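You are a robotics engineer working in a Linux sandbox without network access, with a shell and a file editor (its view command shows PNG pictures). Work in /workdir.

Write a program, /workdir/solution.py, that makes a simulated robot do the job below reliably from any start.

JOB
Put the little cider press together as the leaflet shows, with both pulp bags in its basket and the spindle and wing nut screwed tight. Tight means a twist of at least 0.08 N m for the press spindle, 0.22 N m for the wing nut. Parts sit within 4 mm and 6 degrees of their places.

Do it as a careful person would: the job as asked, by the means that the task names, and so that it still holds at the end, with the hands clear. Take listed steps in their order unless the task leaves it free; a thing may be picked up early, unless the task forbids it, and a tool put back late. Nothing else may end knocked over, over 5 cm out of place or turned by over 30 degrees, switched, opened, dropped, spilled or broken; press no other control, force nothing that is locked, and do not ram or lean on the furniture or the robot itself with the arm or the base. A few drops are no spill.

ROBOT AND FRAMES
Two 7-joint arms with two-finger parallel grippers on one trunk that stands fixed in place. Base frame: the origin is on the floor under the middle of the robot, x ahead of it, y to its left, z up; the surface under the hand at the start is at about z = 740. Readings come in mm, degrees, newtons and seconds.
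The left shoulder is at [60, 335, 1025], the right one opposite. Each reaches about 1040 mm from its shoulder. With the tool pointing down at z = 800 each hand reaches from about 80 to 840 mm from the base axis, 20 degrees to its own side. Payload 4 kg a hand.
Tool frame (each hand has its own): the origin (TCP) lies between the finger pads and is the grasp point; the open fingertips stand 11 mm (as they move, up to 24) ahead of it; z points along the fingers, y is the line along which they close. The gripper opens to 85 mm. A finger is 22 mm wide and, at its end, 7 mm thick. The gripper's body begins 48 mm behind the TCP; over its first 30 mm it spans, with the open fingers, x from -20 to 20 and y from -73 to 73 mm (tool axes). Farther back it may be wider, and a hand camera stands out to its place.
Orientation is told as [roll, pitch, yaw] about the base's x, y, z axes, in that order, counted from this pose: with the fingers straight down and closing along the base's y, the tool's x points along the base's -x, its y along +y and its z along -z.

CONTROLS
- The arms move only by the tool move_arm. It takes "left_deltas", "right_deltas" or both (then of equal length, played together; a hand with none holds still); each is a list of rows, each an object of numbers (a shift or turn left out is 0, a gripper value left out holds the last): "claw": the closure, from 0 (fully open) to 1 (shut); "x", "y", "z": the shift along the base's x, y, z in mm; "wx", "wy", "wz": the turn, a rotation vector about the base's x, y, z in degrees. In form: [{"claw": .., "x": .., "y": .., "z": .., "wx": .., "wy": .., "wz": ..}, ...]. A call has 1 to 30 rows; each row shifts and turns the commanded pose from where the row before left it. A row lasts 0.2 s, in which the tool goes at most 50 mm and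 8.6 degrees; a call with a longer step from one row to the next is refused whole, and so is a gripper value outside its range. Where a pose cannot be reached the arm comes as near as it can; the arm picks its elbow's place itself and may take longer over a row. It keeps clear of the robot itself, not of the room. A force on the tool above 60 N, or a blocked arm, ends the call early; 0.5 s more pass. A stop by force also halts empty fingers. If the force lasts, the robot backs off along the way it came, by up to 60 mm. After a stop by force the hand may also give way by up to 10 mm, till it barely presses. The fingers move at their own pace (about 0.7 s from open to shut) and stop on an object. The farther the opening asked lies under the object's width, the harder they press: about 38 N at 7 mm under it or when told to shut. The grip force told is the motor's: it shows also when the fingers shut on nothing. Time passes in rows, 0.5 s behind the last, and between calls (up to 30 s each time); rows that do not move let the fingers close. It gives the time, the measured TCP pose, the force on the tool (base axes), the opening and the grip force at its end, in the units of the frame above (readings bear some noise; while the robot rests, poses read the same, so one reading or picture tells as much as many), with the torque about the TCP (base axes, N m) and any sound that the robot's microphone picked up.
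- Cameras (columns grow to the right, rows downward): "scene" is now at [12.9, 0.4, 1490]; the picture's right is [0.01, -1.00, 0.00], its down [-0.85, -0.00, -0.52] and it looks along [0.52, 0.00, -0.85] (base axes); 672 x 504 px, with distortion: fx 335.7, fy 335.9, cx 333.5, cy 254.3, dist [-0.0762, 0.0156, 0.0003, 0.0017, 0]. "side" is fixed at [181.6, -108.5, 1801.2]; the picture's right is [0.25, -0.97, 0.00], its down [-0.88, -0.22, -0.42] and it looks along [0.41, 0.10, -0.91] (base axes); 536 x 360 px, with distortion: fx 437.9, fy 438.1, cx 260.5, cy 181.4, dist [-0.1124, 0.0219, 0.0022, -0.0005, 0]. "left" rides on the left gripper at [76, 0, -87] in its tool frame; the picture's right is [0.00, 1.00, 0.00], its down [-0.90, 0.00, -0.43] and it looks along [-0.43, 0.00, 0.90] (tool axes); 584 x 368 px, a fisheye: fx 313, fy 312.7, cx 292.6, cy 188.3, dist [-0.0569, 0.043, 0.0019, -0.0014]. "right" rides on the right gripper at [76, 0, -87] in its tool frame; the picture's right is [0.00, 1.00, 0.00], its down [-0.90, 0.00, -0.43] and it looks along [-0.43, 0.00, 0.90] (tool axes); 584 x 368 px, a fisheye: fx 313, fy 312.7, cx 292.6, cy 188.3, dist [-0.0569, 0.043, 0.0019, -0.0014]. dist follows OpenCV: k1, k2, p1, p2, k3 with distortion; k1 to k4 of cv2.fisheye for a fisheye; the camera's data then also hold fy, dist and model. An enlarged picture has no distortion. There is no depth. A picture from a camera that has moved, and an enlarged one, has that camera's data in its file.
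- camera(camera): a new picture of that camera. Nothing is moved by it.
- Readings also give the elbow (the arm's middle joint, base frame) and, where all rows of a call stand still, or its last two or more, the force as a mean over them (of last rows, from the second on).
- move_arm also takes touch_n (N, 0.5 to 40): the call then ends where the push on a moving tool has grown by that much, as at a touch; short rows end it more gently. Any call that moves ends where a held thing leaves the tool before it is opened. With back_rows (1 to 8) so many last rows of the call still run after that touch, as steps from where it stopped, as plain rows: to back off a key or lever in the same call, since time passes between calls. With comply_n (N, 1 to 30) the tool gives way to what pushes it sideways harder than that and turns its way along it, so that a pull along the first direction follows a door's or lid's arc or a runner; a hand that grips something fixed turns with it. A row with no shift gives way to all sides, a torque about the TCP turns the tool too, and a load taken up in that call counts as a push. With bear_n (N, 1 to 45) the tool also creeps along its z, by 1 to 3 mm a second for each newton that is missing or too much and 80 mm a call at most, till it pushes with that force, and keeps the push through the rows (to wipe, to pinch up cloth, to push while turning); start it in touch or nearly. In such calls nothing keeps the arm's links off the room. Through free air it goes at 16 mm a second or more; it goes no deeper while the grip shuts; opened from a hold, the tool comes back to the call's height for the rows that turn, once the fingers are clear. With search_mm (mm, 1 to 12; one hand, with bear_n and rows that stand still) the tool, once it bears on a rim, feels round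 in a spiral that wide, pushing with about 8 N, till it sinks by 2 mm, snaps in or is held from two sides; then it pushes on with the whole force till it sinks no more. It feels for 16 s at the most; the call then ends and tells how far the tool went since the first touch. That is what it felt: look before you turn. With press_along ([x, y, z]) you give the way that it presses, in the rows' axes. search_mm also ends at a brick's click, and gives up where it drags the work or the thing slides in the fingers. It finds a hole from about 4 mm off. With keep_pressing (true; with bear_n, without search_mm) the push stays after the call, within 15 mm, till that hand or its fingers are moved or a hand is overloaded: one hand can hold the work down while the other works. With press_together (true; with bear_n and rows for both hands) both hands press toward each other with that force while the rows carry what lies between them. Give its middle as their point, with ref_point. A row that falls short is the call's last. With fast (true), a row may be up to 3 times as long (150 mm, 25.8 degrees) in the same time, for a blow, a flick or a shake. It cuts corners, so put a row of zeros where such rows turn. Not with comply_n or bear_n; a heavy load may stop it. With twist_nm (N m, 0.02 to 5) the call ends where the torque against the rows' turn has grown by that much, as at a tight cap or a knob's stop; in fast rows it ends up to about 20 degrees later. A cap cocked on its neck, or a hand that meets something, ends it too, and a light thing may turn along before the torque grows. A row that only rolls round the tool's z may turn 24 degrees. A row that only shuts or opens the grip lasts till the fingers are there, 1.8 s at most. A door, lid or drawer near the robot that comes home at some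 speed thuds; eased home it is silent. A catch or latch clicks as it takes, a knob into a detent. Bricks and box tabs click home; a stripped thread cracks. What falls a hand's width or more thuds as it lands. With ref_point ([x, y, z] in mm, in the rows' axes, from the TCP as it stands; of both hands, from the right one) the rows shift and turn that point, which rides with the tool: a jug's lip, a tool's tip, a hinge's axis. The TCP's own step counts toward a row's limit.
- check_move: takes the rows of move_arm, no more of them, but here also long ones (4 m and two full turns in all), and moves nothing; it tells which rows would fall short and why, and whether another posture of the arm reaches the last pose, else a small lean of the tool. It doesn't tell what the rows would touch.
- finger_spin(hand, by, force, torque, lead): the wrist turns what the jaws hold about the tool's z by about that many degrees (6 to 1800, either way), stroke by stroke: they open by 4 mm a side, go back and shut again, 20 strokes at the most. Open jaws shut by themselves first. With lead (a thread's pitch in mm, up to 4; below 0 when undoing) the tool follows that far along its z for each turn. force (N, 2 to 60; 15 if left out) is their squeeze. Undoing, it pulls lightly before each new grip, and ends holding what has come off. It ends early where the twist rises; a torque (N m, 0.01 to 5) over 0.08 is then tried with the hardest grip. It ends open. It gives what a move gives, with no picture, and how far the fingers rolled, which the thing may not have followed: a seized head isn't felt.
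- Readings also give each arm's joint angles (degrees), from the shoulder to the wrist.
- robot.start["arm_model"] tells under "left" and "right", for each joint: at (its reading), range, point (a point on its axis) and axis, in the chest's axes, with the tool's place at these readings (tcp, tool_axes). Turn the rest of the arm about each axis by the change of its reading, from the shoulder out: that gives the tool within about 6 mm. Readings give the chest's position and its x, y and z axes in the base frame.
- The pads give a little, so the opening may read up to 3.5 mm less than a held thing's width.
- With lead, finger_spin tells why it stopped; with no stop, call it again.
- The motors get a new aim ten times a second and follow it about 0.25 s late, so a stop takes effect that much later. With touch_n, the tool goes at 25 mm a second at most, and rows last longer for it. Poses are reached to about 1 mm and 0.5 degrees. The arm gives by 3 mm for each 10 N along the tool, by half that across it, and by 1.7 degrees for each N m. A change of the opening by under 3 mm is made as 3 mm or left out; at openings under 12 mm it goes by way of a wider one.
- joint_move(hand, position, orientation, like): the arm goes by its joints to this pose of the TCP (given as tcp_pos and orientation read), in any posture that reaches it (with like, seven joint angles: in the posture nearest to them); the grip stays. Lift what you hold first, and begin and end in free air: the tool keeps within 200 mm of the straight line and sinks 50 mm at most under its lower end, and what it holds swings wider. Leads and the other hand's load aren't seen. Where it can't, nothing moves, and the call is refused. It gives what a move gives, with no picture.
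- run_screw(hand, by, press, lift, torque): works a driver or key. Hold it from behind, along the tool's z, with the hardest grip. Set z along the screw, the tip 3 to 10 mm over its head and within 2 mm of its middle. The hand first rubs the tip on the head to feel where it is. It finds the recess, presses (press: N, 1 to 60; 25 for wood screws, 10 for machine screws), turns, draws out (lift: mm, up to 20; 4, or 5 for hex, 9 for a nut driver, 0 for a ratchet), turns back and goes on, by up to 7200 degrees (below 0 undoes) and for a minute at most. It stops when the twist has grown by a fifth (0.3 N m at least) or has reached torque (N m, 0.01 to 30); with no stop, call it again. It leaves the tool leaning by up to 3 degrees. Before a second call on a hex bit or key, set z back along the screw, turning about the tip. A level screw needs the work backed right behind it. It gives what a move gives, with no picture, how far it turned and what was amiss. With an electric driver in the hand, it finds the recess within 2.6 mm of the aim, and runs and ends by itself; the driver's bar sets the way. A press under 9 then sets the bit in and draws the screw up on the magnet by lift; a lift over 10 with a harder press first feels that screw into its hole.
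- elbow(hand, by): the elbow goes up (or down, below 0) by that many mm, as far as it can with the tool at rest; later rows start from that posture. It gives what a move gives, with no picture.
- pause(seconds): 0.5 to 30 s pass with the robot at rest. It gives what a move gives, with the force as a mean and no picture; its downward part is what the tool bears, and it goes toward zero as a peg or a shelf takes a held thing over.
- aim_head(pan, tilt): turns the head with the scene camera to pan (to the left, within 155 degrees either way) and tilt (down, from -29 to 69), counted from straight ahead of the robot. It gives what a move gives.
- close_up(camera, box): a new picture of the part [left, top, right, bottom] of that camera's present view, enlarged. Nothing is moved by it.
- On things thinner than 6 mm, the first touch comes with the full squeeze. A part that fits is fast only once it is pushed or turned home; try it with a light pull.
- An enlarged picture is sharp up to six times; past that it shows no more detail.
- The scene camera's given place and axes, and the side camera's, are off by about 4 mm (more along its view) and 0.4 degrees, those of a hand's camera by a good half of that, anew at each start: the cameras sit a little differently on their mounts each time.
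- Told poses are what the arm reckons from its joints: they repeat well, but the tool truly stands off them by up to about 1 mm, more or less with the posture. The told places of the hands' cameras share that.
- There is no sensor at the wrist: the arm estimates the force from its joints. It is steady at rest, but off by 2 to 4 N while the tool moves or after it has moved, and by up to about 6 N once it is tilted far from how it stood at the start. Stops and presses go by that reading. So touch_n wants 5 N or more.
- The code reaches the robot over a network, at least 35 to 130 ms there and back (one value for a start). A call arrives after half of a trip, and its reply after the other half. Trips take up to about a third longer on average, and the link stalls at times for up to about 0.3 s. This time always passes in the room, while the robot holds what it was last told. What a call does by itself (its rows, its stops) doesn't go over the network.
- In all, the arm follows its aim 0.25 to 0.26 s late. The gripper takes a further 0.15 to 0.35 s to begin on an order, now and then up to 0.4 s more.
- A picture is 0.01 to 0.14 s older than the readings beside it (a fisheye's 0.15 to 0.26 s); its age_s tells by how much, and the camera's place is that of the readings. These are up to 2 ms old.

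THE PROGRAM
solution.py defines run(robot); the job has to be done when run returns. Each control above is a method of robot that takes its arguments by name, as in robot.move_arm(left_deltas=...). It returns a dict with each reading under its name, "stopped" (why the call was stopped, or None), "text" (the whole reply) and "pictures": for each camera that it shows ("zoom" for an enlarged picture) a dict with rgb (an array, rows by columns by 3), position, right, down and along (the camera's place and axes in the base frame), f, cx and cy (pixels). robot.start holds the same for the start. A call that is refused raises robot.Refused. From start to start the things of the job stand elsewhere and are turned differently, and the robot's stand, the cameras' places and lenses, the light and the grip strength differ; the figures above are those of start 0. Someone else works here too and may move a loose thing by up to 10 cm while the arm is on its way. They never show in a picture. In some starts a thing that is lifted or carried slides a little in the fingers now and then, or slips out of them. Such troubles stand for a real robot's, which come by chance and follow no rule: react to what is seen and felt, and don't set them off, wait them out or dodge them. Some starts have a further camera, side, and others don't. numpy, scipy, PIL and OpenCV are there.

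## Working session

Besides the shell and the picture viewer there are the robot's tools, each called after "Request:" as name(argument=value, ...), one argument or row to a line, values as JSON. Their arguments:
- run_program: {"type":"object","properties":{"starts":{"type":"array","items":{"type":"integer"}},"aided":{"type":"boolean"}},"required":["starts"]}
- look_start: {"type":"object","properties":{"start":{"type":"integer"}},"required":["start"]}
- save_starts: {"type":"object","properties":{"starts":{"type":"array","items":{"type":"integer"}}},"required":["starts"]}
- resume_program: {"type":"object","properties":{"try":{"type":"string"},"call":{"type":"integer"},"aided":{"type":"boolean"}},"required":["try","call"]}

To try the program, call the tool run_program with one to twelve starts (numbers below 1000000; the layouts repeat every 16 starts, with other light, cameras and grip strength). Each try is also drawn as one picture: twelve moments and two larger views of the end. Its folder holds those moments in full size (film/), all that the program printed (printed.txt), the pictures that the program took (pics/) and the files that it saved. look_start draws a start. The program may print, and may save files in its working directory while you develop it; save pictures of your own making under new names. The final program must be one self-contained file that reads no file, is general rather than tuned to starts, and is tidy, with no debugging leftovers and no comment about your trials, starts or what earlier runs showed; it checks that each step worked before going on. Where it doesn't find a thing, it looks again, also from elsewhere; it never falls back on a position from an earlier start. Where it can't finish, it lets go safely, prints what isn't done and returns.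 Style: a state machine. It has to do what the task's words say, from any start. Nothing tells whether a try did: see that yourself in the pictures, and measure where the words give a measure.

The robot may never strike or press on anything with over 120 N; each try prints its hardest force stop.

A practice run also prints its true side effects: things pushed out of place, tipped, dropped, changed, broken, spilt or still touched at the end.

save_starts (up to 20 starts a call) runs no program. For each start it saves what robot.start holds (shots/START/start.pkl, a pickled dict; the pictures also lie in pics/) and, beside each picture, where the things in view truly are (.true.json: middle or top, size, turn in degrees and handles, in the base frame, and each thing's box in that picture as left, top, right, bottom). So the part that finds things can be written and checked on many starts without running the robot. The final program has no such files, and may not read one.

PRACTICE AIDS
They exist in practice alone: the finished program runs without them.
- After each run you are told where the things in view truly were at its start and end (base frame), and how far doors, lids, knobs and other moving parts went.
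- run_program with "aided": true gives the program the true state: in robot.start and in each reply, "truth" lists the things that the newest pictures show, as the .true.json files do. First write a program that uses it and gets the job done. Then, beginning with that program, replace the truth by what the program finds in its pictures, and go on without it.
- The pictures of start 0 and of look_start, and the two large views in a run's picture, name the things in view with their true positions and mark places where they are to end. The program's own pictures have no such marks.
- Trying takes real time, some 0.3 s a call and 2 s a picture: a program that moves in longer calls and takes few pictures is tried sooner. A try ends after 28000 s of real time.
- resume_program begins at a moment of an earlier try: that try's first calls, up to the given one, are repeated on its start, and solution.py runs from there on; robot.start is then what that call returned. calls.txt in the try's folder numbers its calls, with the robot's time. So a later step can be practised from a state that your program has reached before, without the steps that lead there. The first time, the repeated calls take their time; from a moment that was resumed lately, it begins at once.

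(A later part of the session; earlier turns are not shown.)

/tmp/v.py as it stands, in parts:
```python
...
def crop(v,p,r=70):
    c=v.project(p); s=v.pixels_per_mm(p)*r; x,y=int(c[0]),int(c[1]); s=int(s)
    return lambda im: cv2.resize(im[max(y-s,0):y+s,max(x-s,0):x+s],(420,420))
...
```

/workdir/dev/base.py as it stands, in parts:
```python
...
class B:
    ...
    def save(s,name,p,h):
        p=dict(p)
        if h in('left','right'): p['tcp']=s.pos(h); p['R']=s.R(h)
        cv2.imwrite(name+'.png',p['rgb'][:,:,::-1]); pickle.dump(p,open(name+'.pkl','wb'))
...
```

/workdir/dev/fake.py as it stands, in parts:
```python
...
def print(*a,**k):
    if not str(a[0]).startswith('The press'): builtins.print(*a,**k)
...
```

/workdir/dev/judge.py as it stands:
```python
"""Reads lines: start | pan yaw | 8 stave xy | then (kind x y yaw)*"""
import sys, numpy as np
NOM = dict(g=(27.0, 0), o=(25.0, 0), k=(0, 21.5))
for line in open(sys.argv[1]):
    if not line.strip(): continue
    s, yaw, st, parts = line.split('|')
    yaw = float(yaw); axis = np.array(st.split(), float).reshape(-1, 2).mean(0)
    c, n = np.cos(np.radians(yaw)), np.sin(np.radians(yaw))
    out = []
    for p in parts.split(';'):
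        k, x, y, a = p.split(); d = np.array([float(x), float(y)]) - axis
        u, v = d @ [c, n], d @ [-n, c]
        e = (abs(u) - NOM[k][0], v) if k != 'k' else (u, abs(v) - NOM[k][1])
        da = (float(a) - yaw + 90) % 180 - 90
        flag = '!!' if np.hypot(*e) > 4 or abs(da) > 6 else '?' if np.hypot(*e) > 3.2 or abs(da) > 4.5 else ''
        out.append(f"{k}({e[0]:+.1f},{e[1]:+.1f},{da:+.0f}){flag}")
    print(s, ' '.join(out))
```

```bash
cd /workdir && ls -dt */ | head -5; for d in $(ls -d */ | head -20); do echo -n "$d "; done; echo; timeout 20 find . -maxdepth 4 -name printed.txt -newer /tmp/solution_run046.py -printf '%TH:%TM %p\n' | sort -k2 | tail -45
```

```text
runs/
dev/
src/
shots/
pics/
dev/ pics/ runs/ shots/ src/ start0/ 
02:18 ./runs/046_start128/printed.txt
02:17 ./runs/046_start129/printed.txt
02:18 ./runs/046_start130/printed.txt
02:16 ./runs/046_start131/printed.txt
02:15 ./runs/046_start132/printed.txt
02:14 ./runs/046_start133/printed.txt
02:19 ./runs/046_start134/printed.txt
02:19 ./runs/046_start135/printed.txt
02:17 ./runs/046_start136/printed.txt
02:16 ./runs/046_start137/printed.txt
02:14 ./runs/046_start138/printed.txt
02:16 ./runs/046_start139/printed.txt
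02:49 ./runs/047_start138/printed.txt
02:54 ./runs/048_start138/printed.txt
02:59 ./runs/049_start138/printed.txt
03:06 ./runs/050_start138/printed.txt
03:49 ./runs/051_start140/printed.txt
03:50 ./runs/051_start141/printed.txt
03:52 ./runs/051_start142/printed.txt
03:49 ./runs/051_start143/printed.txt
03:55 ./runs/051_start144/printed.txt
03:51 ./runs/051_start145/printed.txt
03:54 ./runs/051_start146/printed.txt
03:52 ./runs/051_start147/printed.txt
03:54 ./runs/051_start148/printed.txt
03:52 ./runs/051_start149/printed.txt
03:49 ./runs/051_start150/printed.txt
03:57 ./runs/051_start151/printed.txt
04:10 ./runs/052_start138/printed.txt
04:13 ./runs/053_start138/printed.txt
```

Request:
save_starts(
  starts=[0],
)

```text
shots/0: start.pkl, pics/000_scene.true.json, pics/000_right.true.json, pics/000_left.true.json, pics/000_side.true.json
```

```bash
cd /workdir && nproc; timeout 20 python3 - <<'E'
import os,glob,time,collections
R=collections.defaultdict(list)
for d in glob.glob('runs/*_start*'):
    try:
        n=len(open(d+'/calls.txt').read().splitlines())
        ps=glob.glob(d+'/pics/*.png')
        R[d.split('/')[1][:3]].append((min(os.path.getmtime(p) for p in ps),os.path.getmtime(d+'/printed.txt'),n,len(ps)))
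    except Exception as e: pass
prev=0
for k in sorted(R)[8:]:
    v=R[k]; a=min(x[0] for x in v); b=max(x[1] for x in v)
    print(k,len(v),'first pic',time.strftime('%H:%M',time.gmtime(a)),'end',time.strftime('%H:%M',time.gmtime(b)),'span %.0f'%((b-a)/60),'since prev %.0f'%((b-prev)/60),'calls',max(x[2] for x in v),'pics',max(x[3] for x in v)); prev=b
E
```

```text
2
011 1 first pic 00:00 end 14:09 span 29975890 since prev 29975890 calls 284 pics 5
012 1 first pic 00:00 end 14:17 span 29975897 since prev 8 calls 387 pics 22
013 1 first pic 00:00 end 14:20 span 29975900 since prev 3 calls 310 pics 4
014 1 first pic 00:00 end 14:22 span 29975902 since prev 2 calls 318 pics 8
015 1 first pic 00:00 end 14:23 span 29975903 since prev 1 calls 314 pics 5
016 1 first pic 00:00 end 14:26 span 29975906 since prev 3 calls 338 pics 9
017 1 first pic 00:00 end 14:28 span 29975909 since prev 2 calls 311 pics 4
018 1 first pic 00:00 end 14:29 span 29975910 since prev 1 calls 314 pics 4
021 1 first pic 00:00 end 07:19 span 29976919 since prev 1010 calls 336 pics 12
022 12 first pic 00:00 end 07:29 span 29976930 since prev 11 calls 8 pics 8
023 2 first pic 00:00 end 09:28 span 29977049 since prev 119 calls 274 pics 91
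024 1 first pic 00:00 end 09:39 span 29977059 since prev 10 calls 53 pics 3
025 1 first pic 00:00 end 09:42 span 29977062 since prev 3 calls 57 pics 2
026 6 first pic 00:00 end 10:10 span 29977091 since prev 29 calls 428 pics 120
027 1 first pic 00:00 end 10:22 span 29977102 since prev 12 calls 75 pics 9
028 1 first pic 00:00 end 12:23 span 29977223 since prev 121 calls 797 pics 129
029 12 first pic 00:00 end 13:26 span 29977286 since prev 63 calls 970 pics 240
030 6 first pic 00:00 end 13:35 span 29977296 since prev 10 calls 123 pics 31
031 3 first pic 00:00 end 14:00 span 29977320 since prev 24 calls 243 pics 61
032 6 first pic 00:00 end 14:11 span 29977331 since prev 11 calls 5 pics 5
033 6 first pic 00:00 end 14:21 span 29977342 since prev 10 calls 232 pics 60
034 12 first pic 00:00 end 15:30 span 29977411 since prev 69 calls 1029 pics 272
035 12 first pic 00:00 end 17:43 span 29977544 since prev 133 calls 148 pics 40
036 12 first pic 00:00 end 18:06 span 29977567 since prev 23 calls 487 pics 76
037 12 first pic 00:00 end 19:39 span 29977660 since prev 93 calls 1025 pics 300
038 12 first pic 00:00 end 21:38 span 29977778 since prev 118 calls 62 pics 21
039 12 first pic 00:00 end 22:54 span 29977855 since prev 76 calls 941 pics 231Traceback (most recent call last):
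  File "<stdin>", line 11, in <module>
ValueError: min() iterable argument is empty
```

Request:
run_program(
  starts=[152,153,154,155],
)

```text
start 152: the program ran to its end; ended at 1645 s after 898 calls; force stops 0; side effects: none; picture: runs/055_start152/film.png
truly, at the start (base frame, mm): cider press pan middle [585.0, 92.0, 767.0], turned -16.0 degrees; oak stave middle [465.0, 435.0, 805.0], turned -90.0 degrees; oak stave middle [465.0, 385.0, 805.0], turned -90.0 degrees; oak stave middle [465.0, 335.0, 805.0], turned -90.0 degrees; oak stave middle [465.0, 285.0, 805.0], turned -90.0 degrees; oak stave middle [520.0, 435.0, 805.0], turned -90.0 degrees; oak stave middle [520.0, 385.0, 805.0], turned -90.0 degrees; oak stave middle [520.0, 335.0, 805.0], turned -90.0 degrees; oak stave middle [520.0, 285.0, 805.0], turned -90.0 degrees; basket hoop middle [712.0, 432.0, 749.0], turned -67.0 degrees; pulp bag middle [547.0, -92.0, 792.0], turned 107.0 degrees; half round board middle [609.0, -274.0, 753.0], turned -80.0 degrees; pressing block middle [564.0, -185.0, 752.0], turned -55.0 degrees; pulp bag middle [463.0, -268.0, 792.0], turned -55.0 degrees; half round board middle [471.0, -170.0, 753.0], turned -90.0 degrees; pressing block middle [450.0, -392.0, 752.0], turned -169.0 degrees
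truly, at the end (base frame, mm): cider press pan middle [585.0, 92.0, 767.0], turned -16.0 degrees; oak stave middle [631.0, 70.0, 835.0], turned -128.0 degrees; oak stave middle [534.0, 97.0, 835.0], turned -83.0 degrees; oak stave middle [555.0, 61.0, 835.0], turned -38.0 degrees; oak stave middle [595.0, 49.0, 835.0], turned -173.0 degrees; oak stave middle [643.0, 110.0, 835.0], turned -83.0 degrees; oak stave middle [545.0, 137.0, 835.0], turned -128.0 degrees; oak stave middle [582.0, 158.0, 835.0], turned -173.0 degrees; oak stave middle [622.0, 147.0, 835.0], turned -38.0 degrees; basket hoop middle [587.0, 105.0, 888.0], turned -83.0 degrees; pulp bag middle [612.0, 97.0, 828.0], turned -15.0 degrees; half round board middle [565.0, 111.0, 893.0], turned 165.0 degrees; pressing block middle [594.0, 125.0, 904.0], turned -16.0 degrees; pulp bag middle [565.0, 110.0, 828.0], turned 165.0 degrees; half round board middle [612.0, 97.0, 893.0], turned -16.0 degrees; pressing block middle [584.0, 83.0, 904.0], turned 164.0 degrees
Trouble while the robot takes the part: the block is not where it was seen.
The press is put together.

start 153: the program ran to its end; ended at 1572 s after 865 calls; force stops 0; side effects: none; picture: runs/055_start153/film.png
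truly, at the start (base frame, mm): cider press pan middle [622.0, 63.0, 767.0], turned -12.0 degrees; oak stave middle [466.0, 385.0, 805.0], turned -90.0 degrees; oak stave middle [466.0, 335.0, 805.0], turned -90.0 degrees; oak stave middle [466.0, 285.0, 805.0], turned -90.0 degrees; oak stave middle [466.0, 235.0, 805.0], turned -90.0 degrees; oak stave middle [521.0, 385.0, 805.0], turned -90.0 degrees; oak stave middle [521.0, 335.0, 805.0], turned -90.0 degrees; oak stave middle [521.0, 285.0, 805.0], turned -90.0 degrees; oak stave middle [521.0, 235.0, 805.0], turned -90.0 degrees; basket hoop middle [684.0, 411.0, 749.0], turned 56.0 degrees; pulp bag middle [647.0, -216.0, 792.0], turned 115.0 degrees; half round board middle [427.0, -193.0, 753.0], turned 180.0 degrees; pressing block middle [741.0, -234.0, 752.0], turned 160.0 degrees; pulp bag middle [773.0, -71.0, 792.0], turned 2.0 degrees; half round board middle [508.0, -325.0, 753.0], turned -85.0 degrees; pressing block middle [525.0, -210.0, 752.0], turned 30.0 degrees
truly, at the end (base frame, mm): cider press pan middle [622.0, 63.0, 767.0], turned -12.0 degrees; oak stave middle [570.0, 65.0, 835.0], turned -80.0 degrees; oak stave middle [593.0, 30.0, 835.0], turned -35.0 degrees; oak stave middle [634.0, 21.0, 835.0], turned -170.0 degrees; oak stave middle [669.0, 43.0, 835.0], turned -125.0 degrees; oak stave middle [579.0, 106.0, 835.0], turned -125.0 degrees; oak stave middle [615.0, 129.0, 835.0], turned -170.0 degrees; oak stave middle [655.0, 120.0, 835.0], turned -35.0 degrees; oak stave middle [678.0, 84.0, 835.0], turned -80.0 degrees; basket hoop middle [625.0, 76.0, 887.0], turned 44.0 degrees; pulp bag middle [649.0, 70.0, 828.0], turned -10.0 degrees; half round board middle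 [648.0, 70.0, 893.0], turned -13.0 degrees; pressing block middle [629.0, 97.0, 904.0], turned 168.0 degrees; pulp bag middle [600.0, 79.0, 828.0], turned 168.0 degrees; half round board middle [600.0, 81.0, 893.0], turned 168.0 degrees; pressing block middle [621.0, 55.0, 904.0], turned -13.0 degrees
The press is put together.

start 154: the program ran to its end; ended at 1591 s after 911 calls; force stops 0; side effects: none; picture: runs/055_start154/film.png
truly, at the start (base frame, mm): cider press pan middle [494.0, 161.0, 767.0], turned 79.0 degrees; oak stave middle [416.0, 485.0, 805.0], turned -90.0 degrees; oak stave middle [416.0, 435.0, 805.0], turned -90.0 degrees; oak stave middle [416.0, 385.0, 805.0], turned -90.0 degrees; oak stave middle [416.0, 335.0, 805.0], turned -90.0 degrees; oak stave middle [471.0, 485.0, 805.0], turned -90.0 degrees; oak stave middle [471.0, 435.0, 805.0], turned -90.0 degrees; oak stave middle [471.0, 385.0, 805.0], turned -90.0 degrees; oak stave middle [471.0, 335.0, 805.0], turned -90.0 degrees; basket hoop middle [655.0, 489.0, 749.0], turned -127.0 degrees; pulp bag middle [687.0, 25.0, 792.0], turned 6.0 degrees; half round board middle [573.0, -92.0, 753.0], turned 43.0 degrees; pressing block middle [447.0, -205.0, 752.0], turned 74.0 degrees; pulp bag middle [335.0, -112.0, 792.0], turned 158.0 degrees; half round board middle [728.0, -145.0, 753.0], turned -160.0 degrees; pressing block middle [432.0, -44.0, 752.0], turned 2.0 degrees
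truly, at the end (base frame, mm): cider press pan middle [494.0, 161.0, 767.0], turned 79.0 degrees; oak stave middle [528.0, 133.0, 835.0], turned -124.0 degrees; oak stave middle [429.0, 152.0, 835.0], turned -79.0 degrees; oak stave middle [471.0, 217.0, 835.0], turned -169.0 degrees; oak stave middle [512.0, 209.0, 835.0], turned -34.0 degrees; oak stave middle [536.0, 174.0, 835.0], turned -79.0 degrees; oak stave middle [436.0, 193.0, 835.0], turned -124.0 degrees; oak stave middle [452.0, 118.0, 835.0], turned -33.0 degrees; oak stave middle [493.0, 109.0, 835.0], turned -169.0 degrees; basket hoop middle [482.0, 163.0, 887.0], turned -141.0 degrees; pulp bag middle [490.0, 189.0, 828.0], turned 78.0 degrees; half round board middle [479.0, 140.0, 893.0], turned -101.0 degrees; pressing block middle [502.0, 159.0, 904.0], turned 79.0 degrees; pulp bag middle [478.0, 139.0, 828.0], turned -101.0 degrees; half round board middle [488.0, 189.0, 893.0], turned 79.0 degrees; pressing block middle [462.0, 168.0, 904.0], turned 79.0 degrees
Trouble while the robot puts the part into its seat: the hoop has left the fingers.
The press is put together.

start 155: the program ran to its end; ended at 1633 s after 922 calls; force stops 0; side effects: none; picture: runs/055_start155/film.png
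truly, at the start (base frame, mm): cider press pan middle [610.0, 199.0, 767.0], turned 114.0 degrees; oak stave middle [516.0, 535.0, 805.0], turned -90.0 degrees; oak stave middle [516.0, 485.0, 805.0], turned -90.0 degrees; oak stave middle [516.0, 435.0, 805.0], turned -90.0 degrees; oak stave middle [516.0, 385.0, 805.0], turned -90.0 degrees; oak stave middle [571.0, 535.0, 805.0], turned -90.0 degrees; oak stave middle [571.0, 485.0, 805.0], turned -90.0 degrees; oak stave middle [571.0, 435.0, 805.0], turned -90.0 degrees; oak stave middle [571.0, 385.0, 805.0], turned -90.0 degrees; basket hoop middle [735.0, 487.0, 749.0], turned -167.0 degrees; pulp bag middle [799.0, 138.0, 792.0], turned -145.0 degrees; half round board middle [471.0, -2.0, 753.0], turned 152.0 degrees; pressing block middle [465.0, -162.0, 752.0], turned 30.0 degrees; pulp bag middle [576.0, -37.0, 792.0], turned -117.0 degrees; half round board middle [511.0, -298.0, 753.0], turned -54.0 degrees; pressing block middle [709.0, -231.0, 752.0], turned 84.0 degrees
truly, at the end (base frame, mm): cider press pan middle [610.0, 200.0, 767.0], turned 114.0 degrees; oak stave middle [636.0, 235.0, 835.0], turned -44.0 degrees; oak stave middle [597.0, 250.0, 835.0], turned -180.0 degrees; oak stave middle [544.0, 194.0, 835.0], turned -89.0 degrees; oak stave middle [638.0, 157.0, 835.0], turned -134.0 degrees; oak stave middle [600.0, 140.0, 835.0], turned -179.0 degrees; oak stave middle [561.0, 156.0, 835.0], turned -44.0 degrees; oak stave middle [559.0, 233.0, 835.0], turned -134.0 degrees; oak stave middle [653.0, 196.0, 835.0], turned -89.0 degrees; basket hoop middle [599.0, 196.0, 888.0], turned 156.0 degrees; pulp bag middle [589.0, 218.0, 828.0], turned 114.0 degrees; half round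 board middle [609.0, 172.0, 894.0], turned -67.0 degrees; pressing block middle [618.0, 204.0, 904.0], turned 114.0 degrees; pulp bag middle [608.0, 172.0, 828.0], turned -65.0 degrees; half round board middle [589.0, 220.0, 893.0], turned 114.0 degrees; pressing block middle [579.0, 187.0, 904.0], turned 113.0 degrees
Trouble while the robot sets the part down within the builder's reach: there is no bare table where the pulp bag was to go.
Trouble while the robot puts the part into its seat: the block has left the fingers.
The press is put together.
```

```bash
cd /workdir && cat > /tmp/r055.txt <<'E'
152|585 92 -16|631 70 534 97 555 61 595 49 643 110 545 137 582 158 622 147|g 612 97 -15;o 565 111 165;k 594 125 -16;g 565 110 165;o 612 97 -16;k 584 83 164
153|622 63 -12|570 65 593 30 634 21 669 43 579 106 615 129 655 120 678 84|g 649 70 -10;o 648 70 -13;k 629 97 168;g 600 79 168;o 600 81 168;k 621 55 -13
154|494 161 79|528 133 429 152 471 217 512 209 536 174 436 193 452 118 493 109|g 490 189 78;o 479 140 -101;k 502 159 79;g 478 139 -101;o 488 189 79;k 462 168 79
155|610 200 114|636 235 597 250 544 194 638 157 600 140 561 156 559 233 653 196|g 589 218 114;o 609 172 -67;k 618 204 114;g 608 172 -65;o 589 220 114;k 579 187 113
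E
timeout 15 python3 dev/judge.py /tmp/r055.txt; cmp solution.py /tmp/new.py && echo unchanged; for s in 152 153 154 155; do echo == $s; grep -iE "torque|twist|screwed|N m" runs/055_start$s/calls.txt | tail -2 | cut -c1-220; done
timeout 15 python3 -c "
from PIL import Image
I=[Image.open(f'runs/055_start{s}/film.png').convert('RGB') for s in (152,153,154,155)]
w,h=I[0].size; C=[i.crop((0,int(h*.55),w,h)).resize((1000,int(1000*.45*h/w))) for i in I]
H=C[0].size[1]; o=Image.new('RGB',(2000,2*H))
for k,c in enumerate(C): o.paste(c,(k%2*1000,k//2*H))
o.save('/tmp/ends055.png')"
```

```text
unchanged
== 152
== 153
== 154
== 155Traceback (most recent call last):
  File "/workdir/dev/judge.py", line 7, in <module>
    yaw = float(yaw); axis = np.array(st.split(), float).reshape(-1, 2).mean(0)
ValueError: could not convert string to float: '585 92 -16'
```

View /tmp/ends055.png

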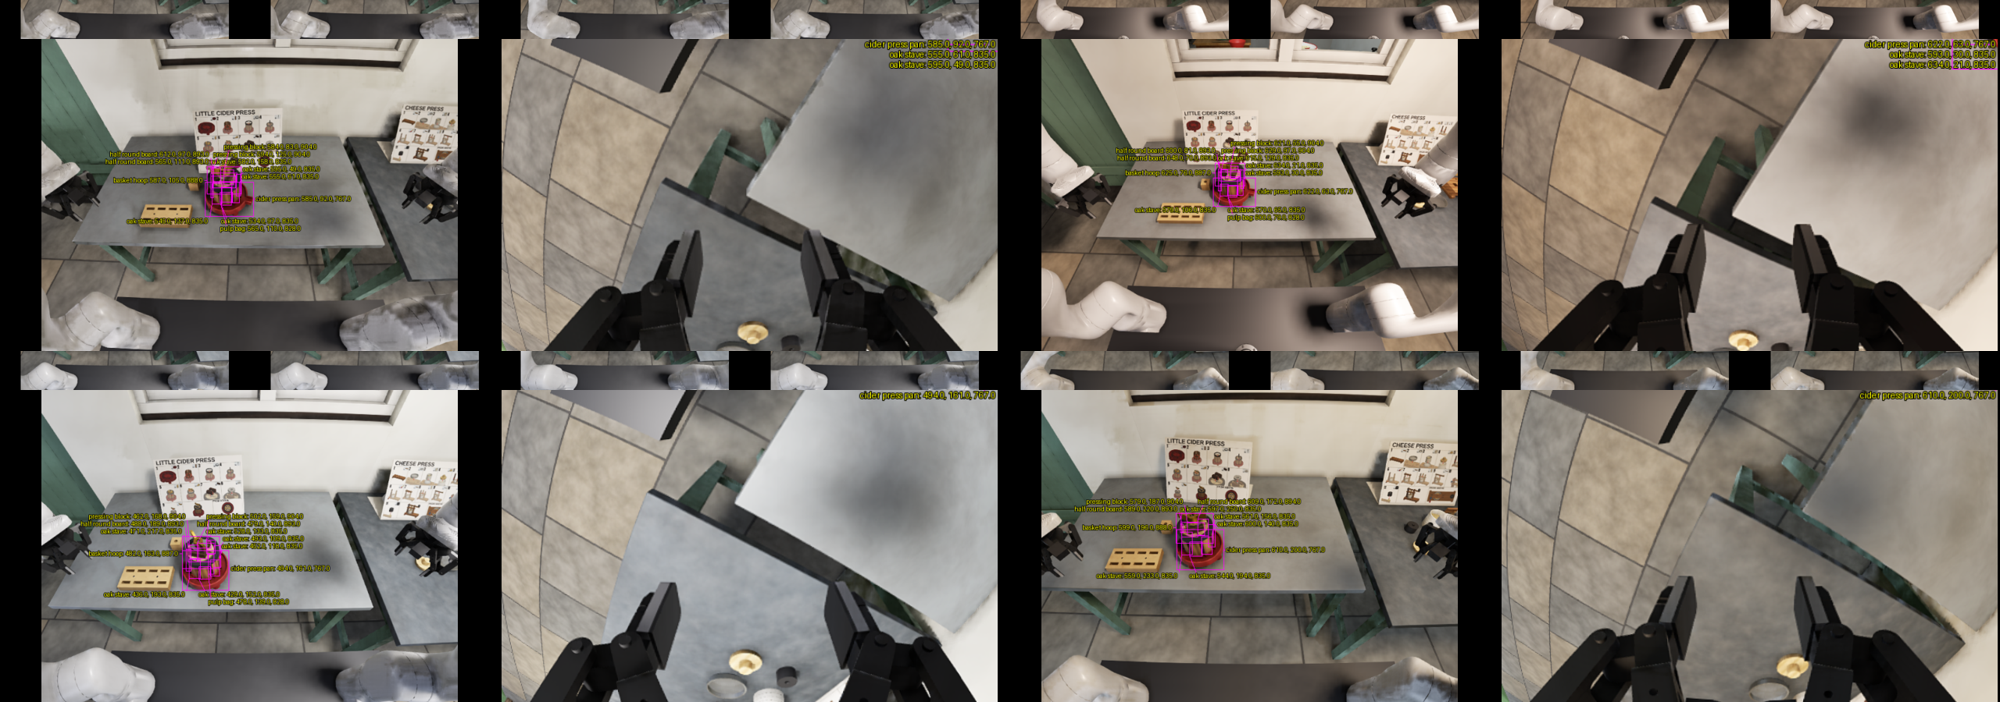

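```bash
cd /workdir && sed -E 's/^([0-9]+)\|[0-9]+ [0-9]+ /\1|/' /tmp/r055.txt > /tmp/r055b.txt && timeout 15 python3 dev/judge.py /tmp/r055b.txt
```

```text
152 g(-2.5,+0.1,+1) o(-0.5,+0.6,+1) k(-0.5,+0.6,+0) g(-2.8,-0.3,+1) o(-0.5,+0.1,+0) k(+1.5,-0.5,+0)
153 g(-1.7,+0.5,+2) o(-0.7,+0.3,-1) k(+0.1,+1.3,+0) g(-2.5,-0.9,+0) o(-0.1,+1.1,+0) k(+1.0,-1.5,-1)
154 g(-0.1,-2.8,-1) o(-1.7,-1.3,+0) k(-0.3,-1.2,+0) g(-2.5,-0.6,+0) o(+1.5,-0.8,+0) k(+0.9,-0.8,+0)
155 g(-2.2,-0.6,+0) o(+0.4,-0.2,-1) k(+0.2,-0.1,+0) g(-2.0,+0.7,+1) o(+1.6,-1.4,+0) k(+0.5,-0.4,-1)
```

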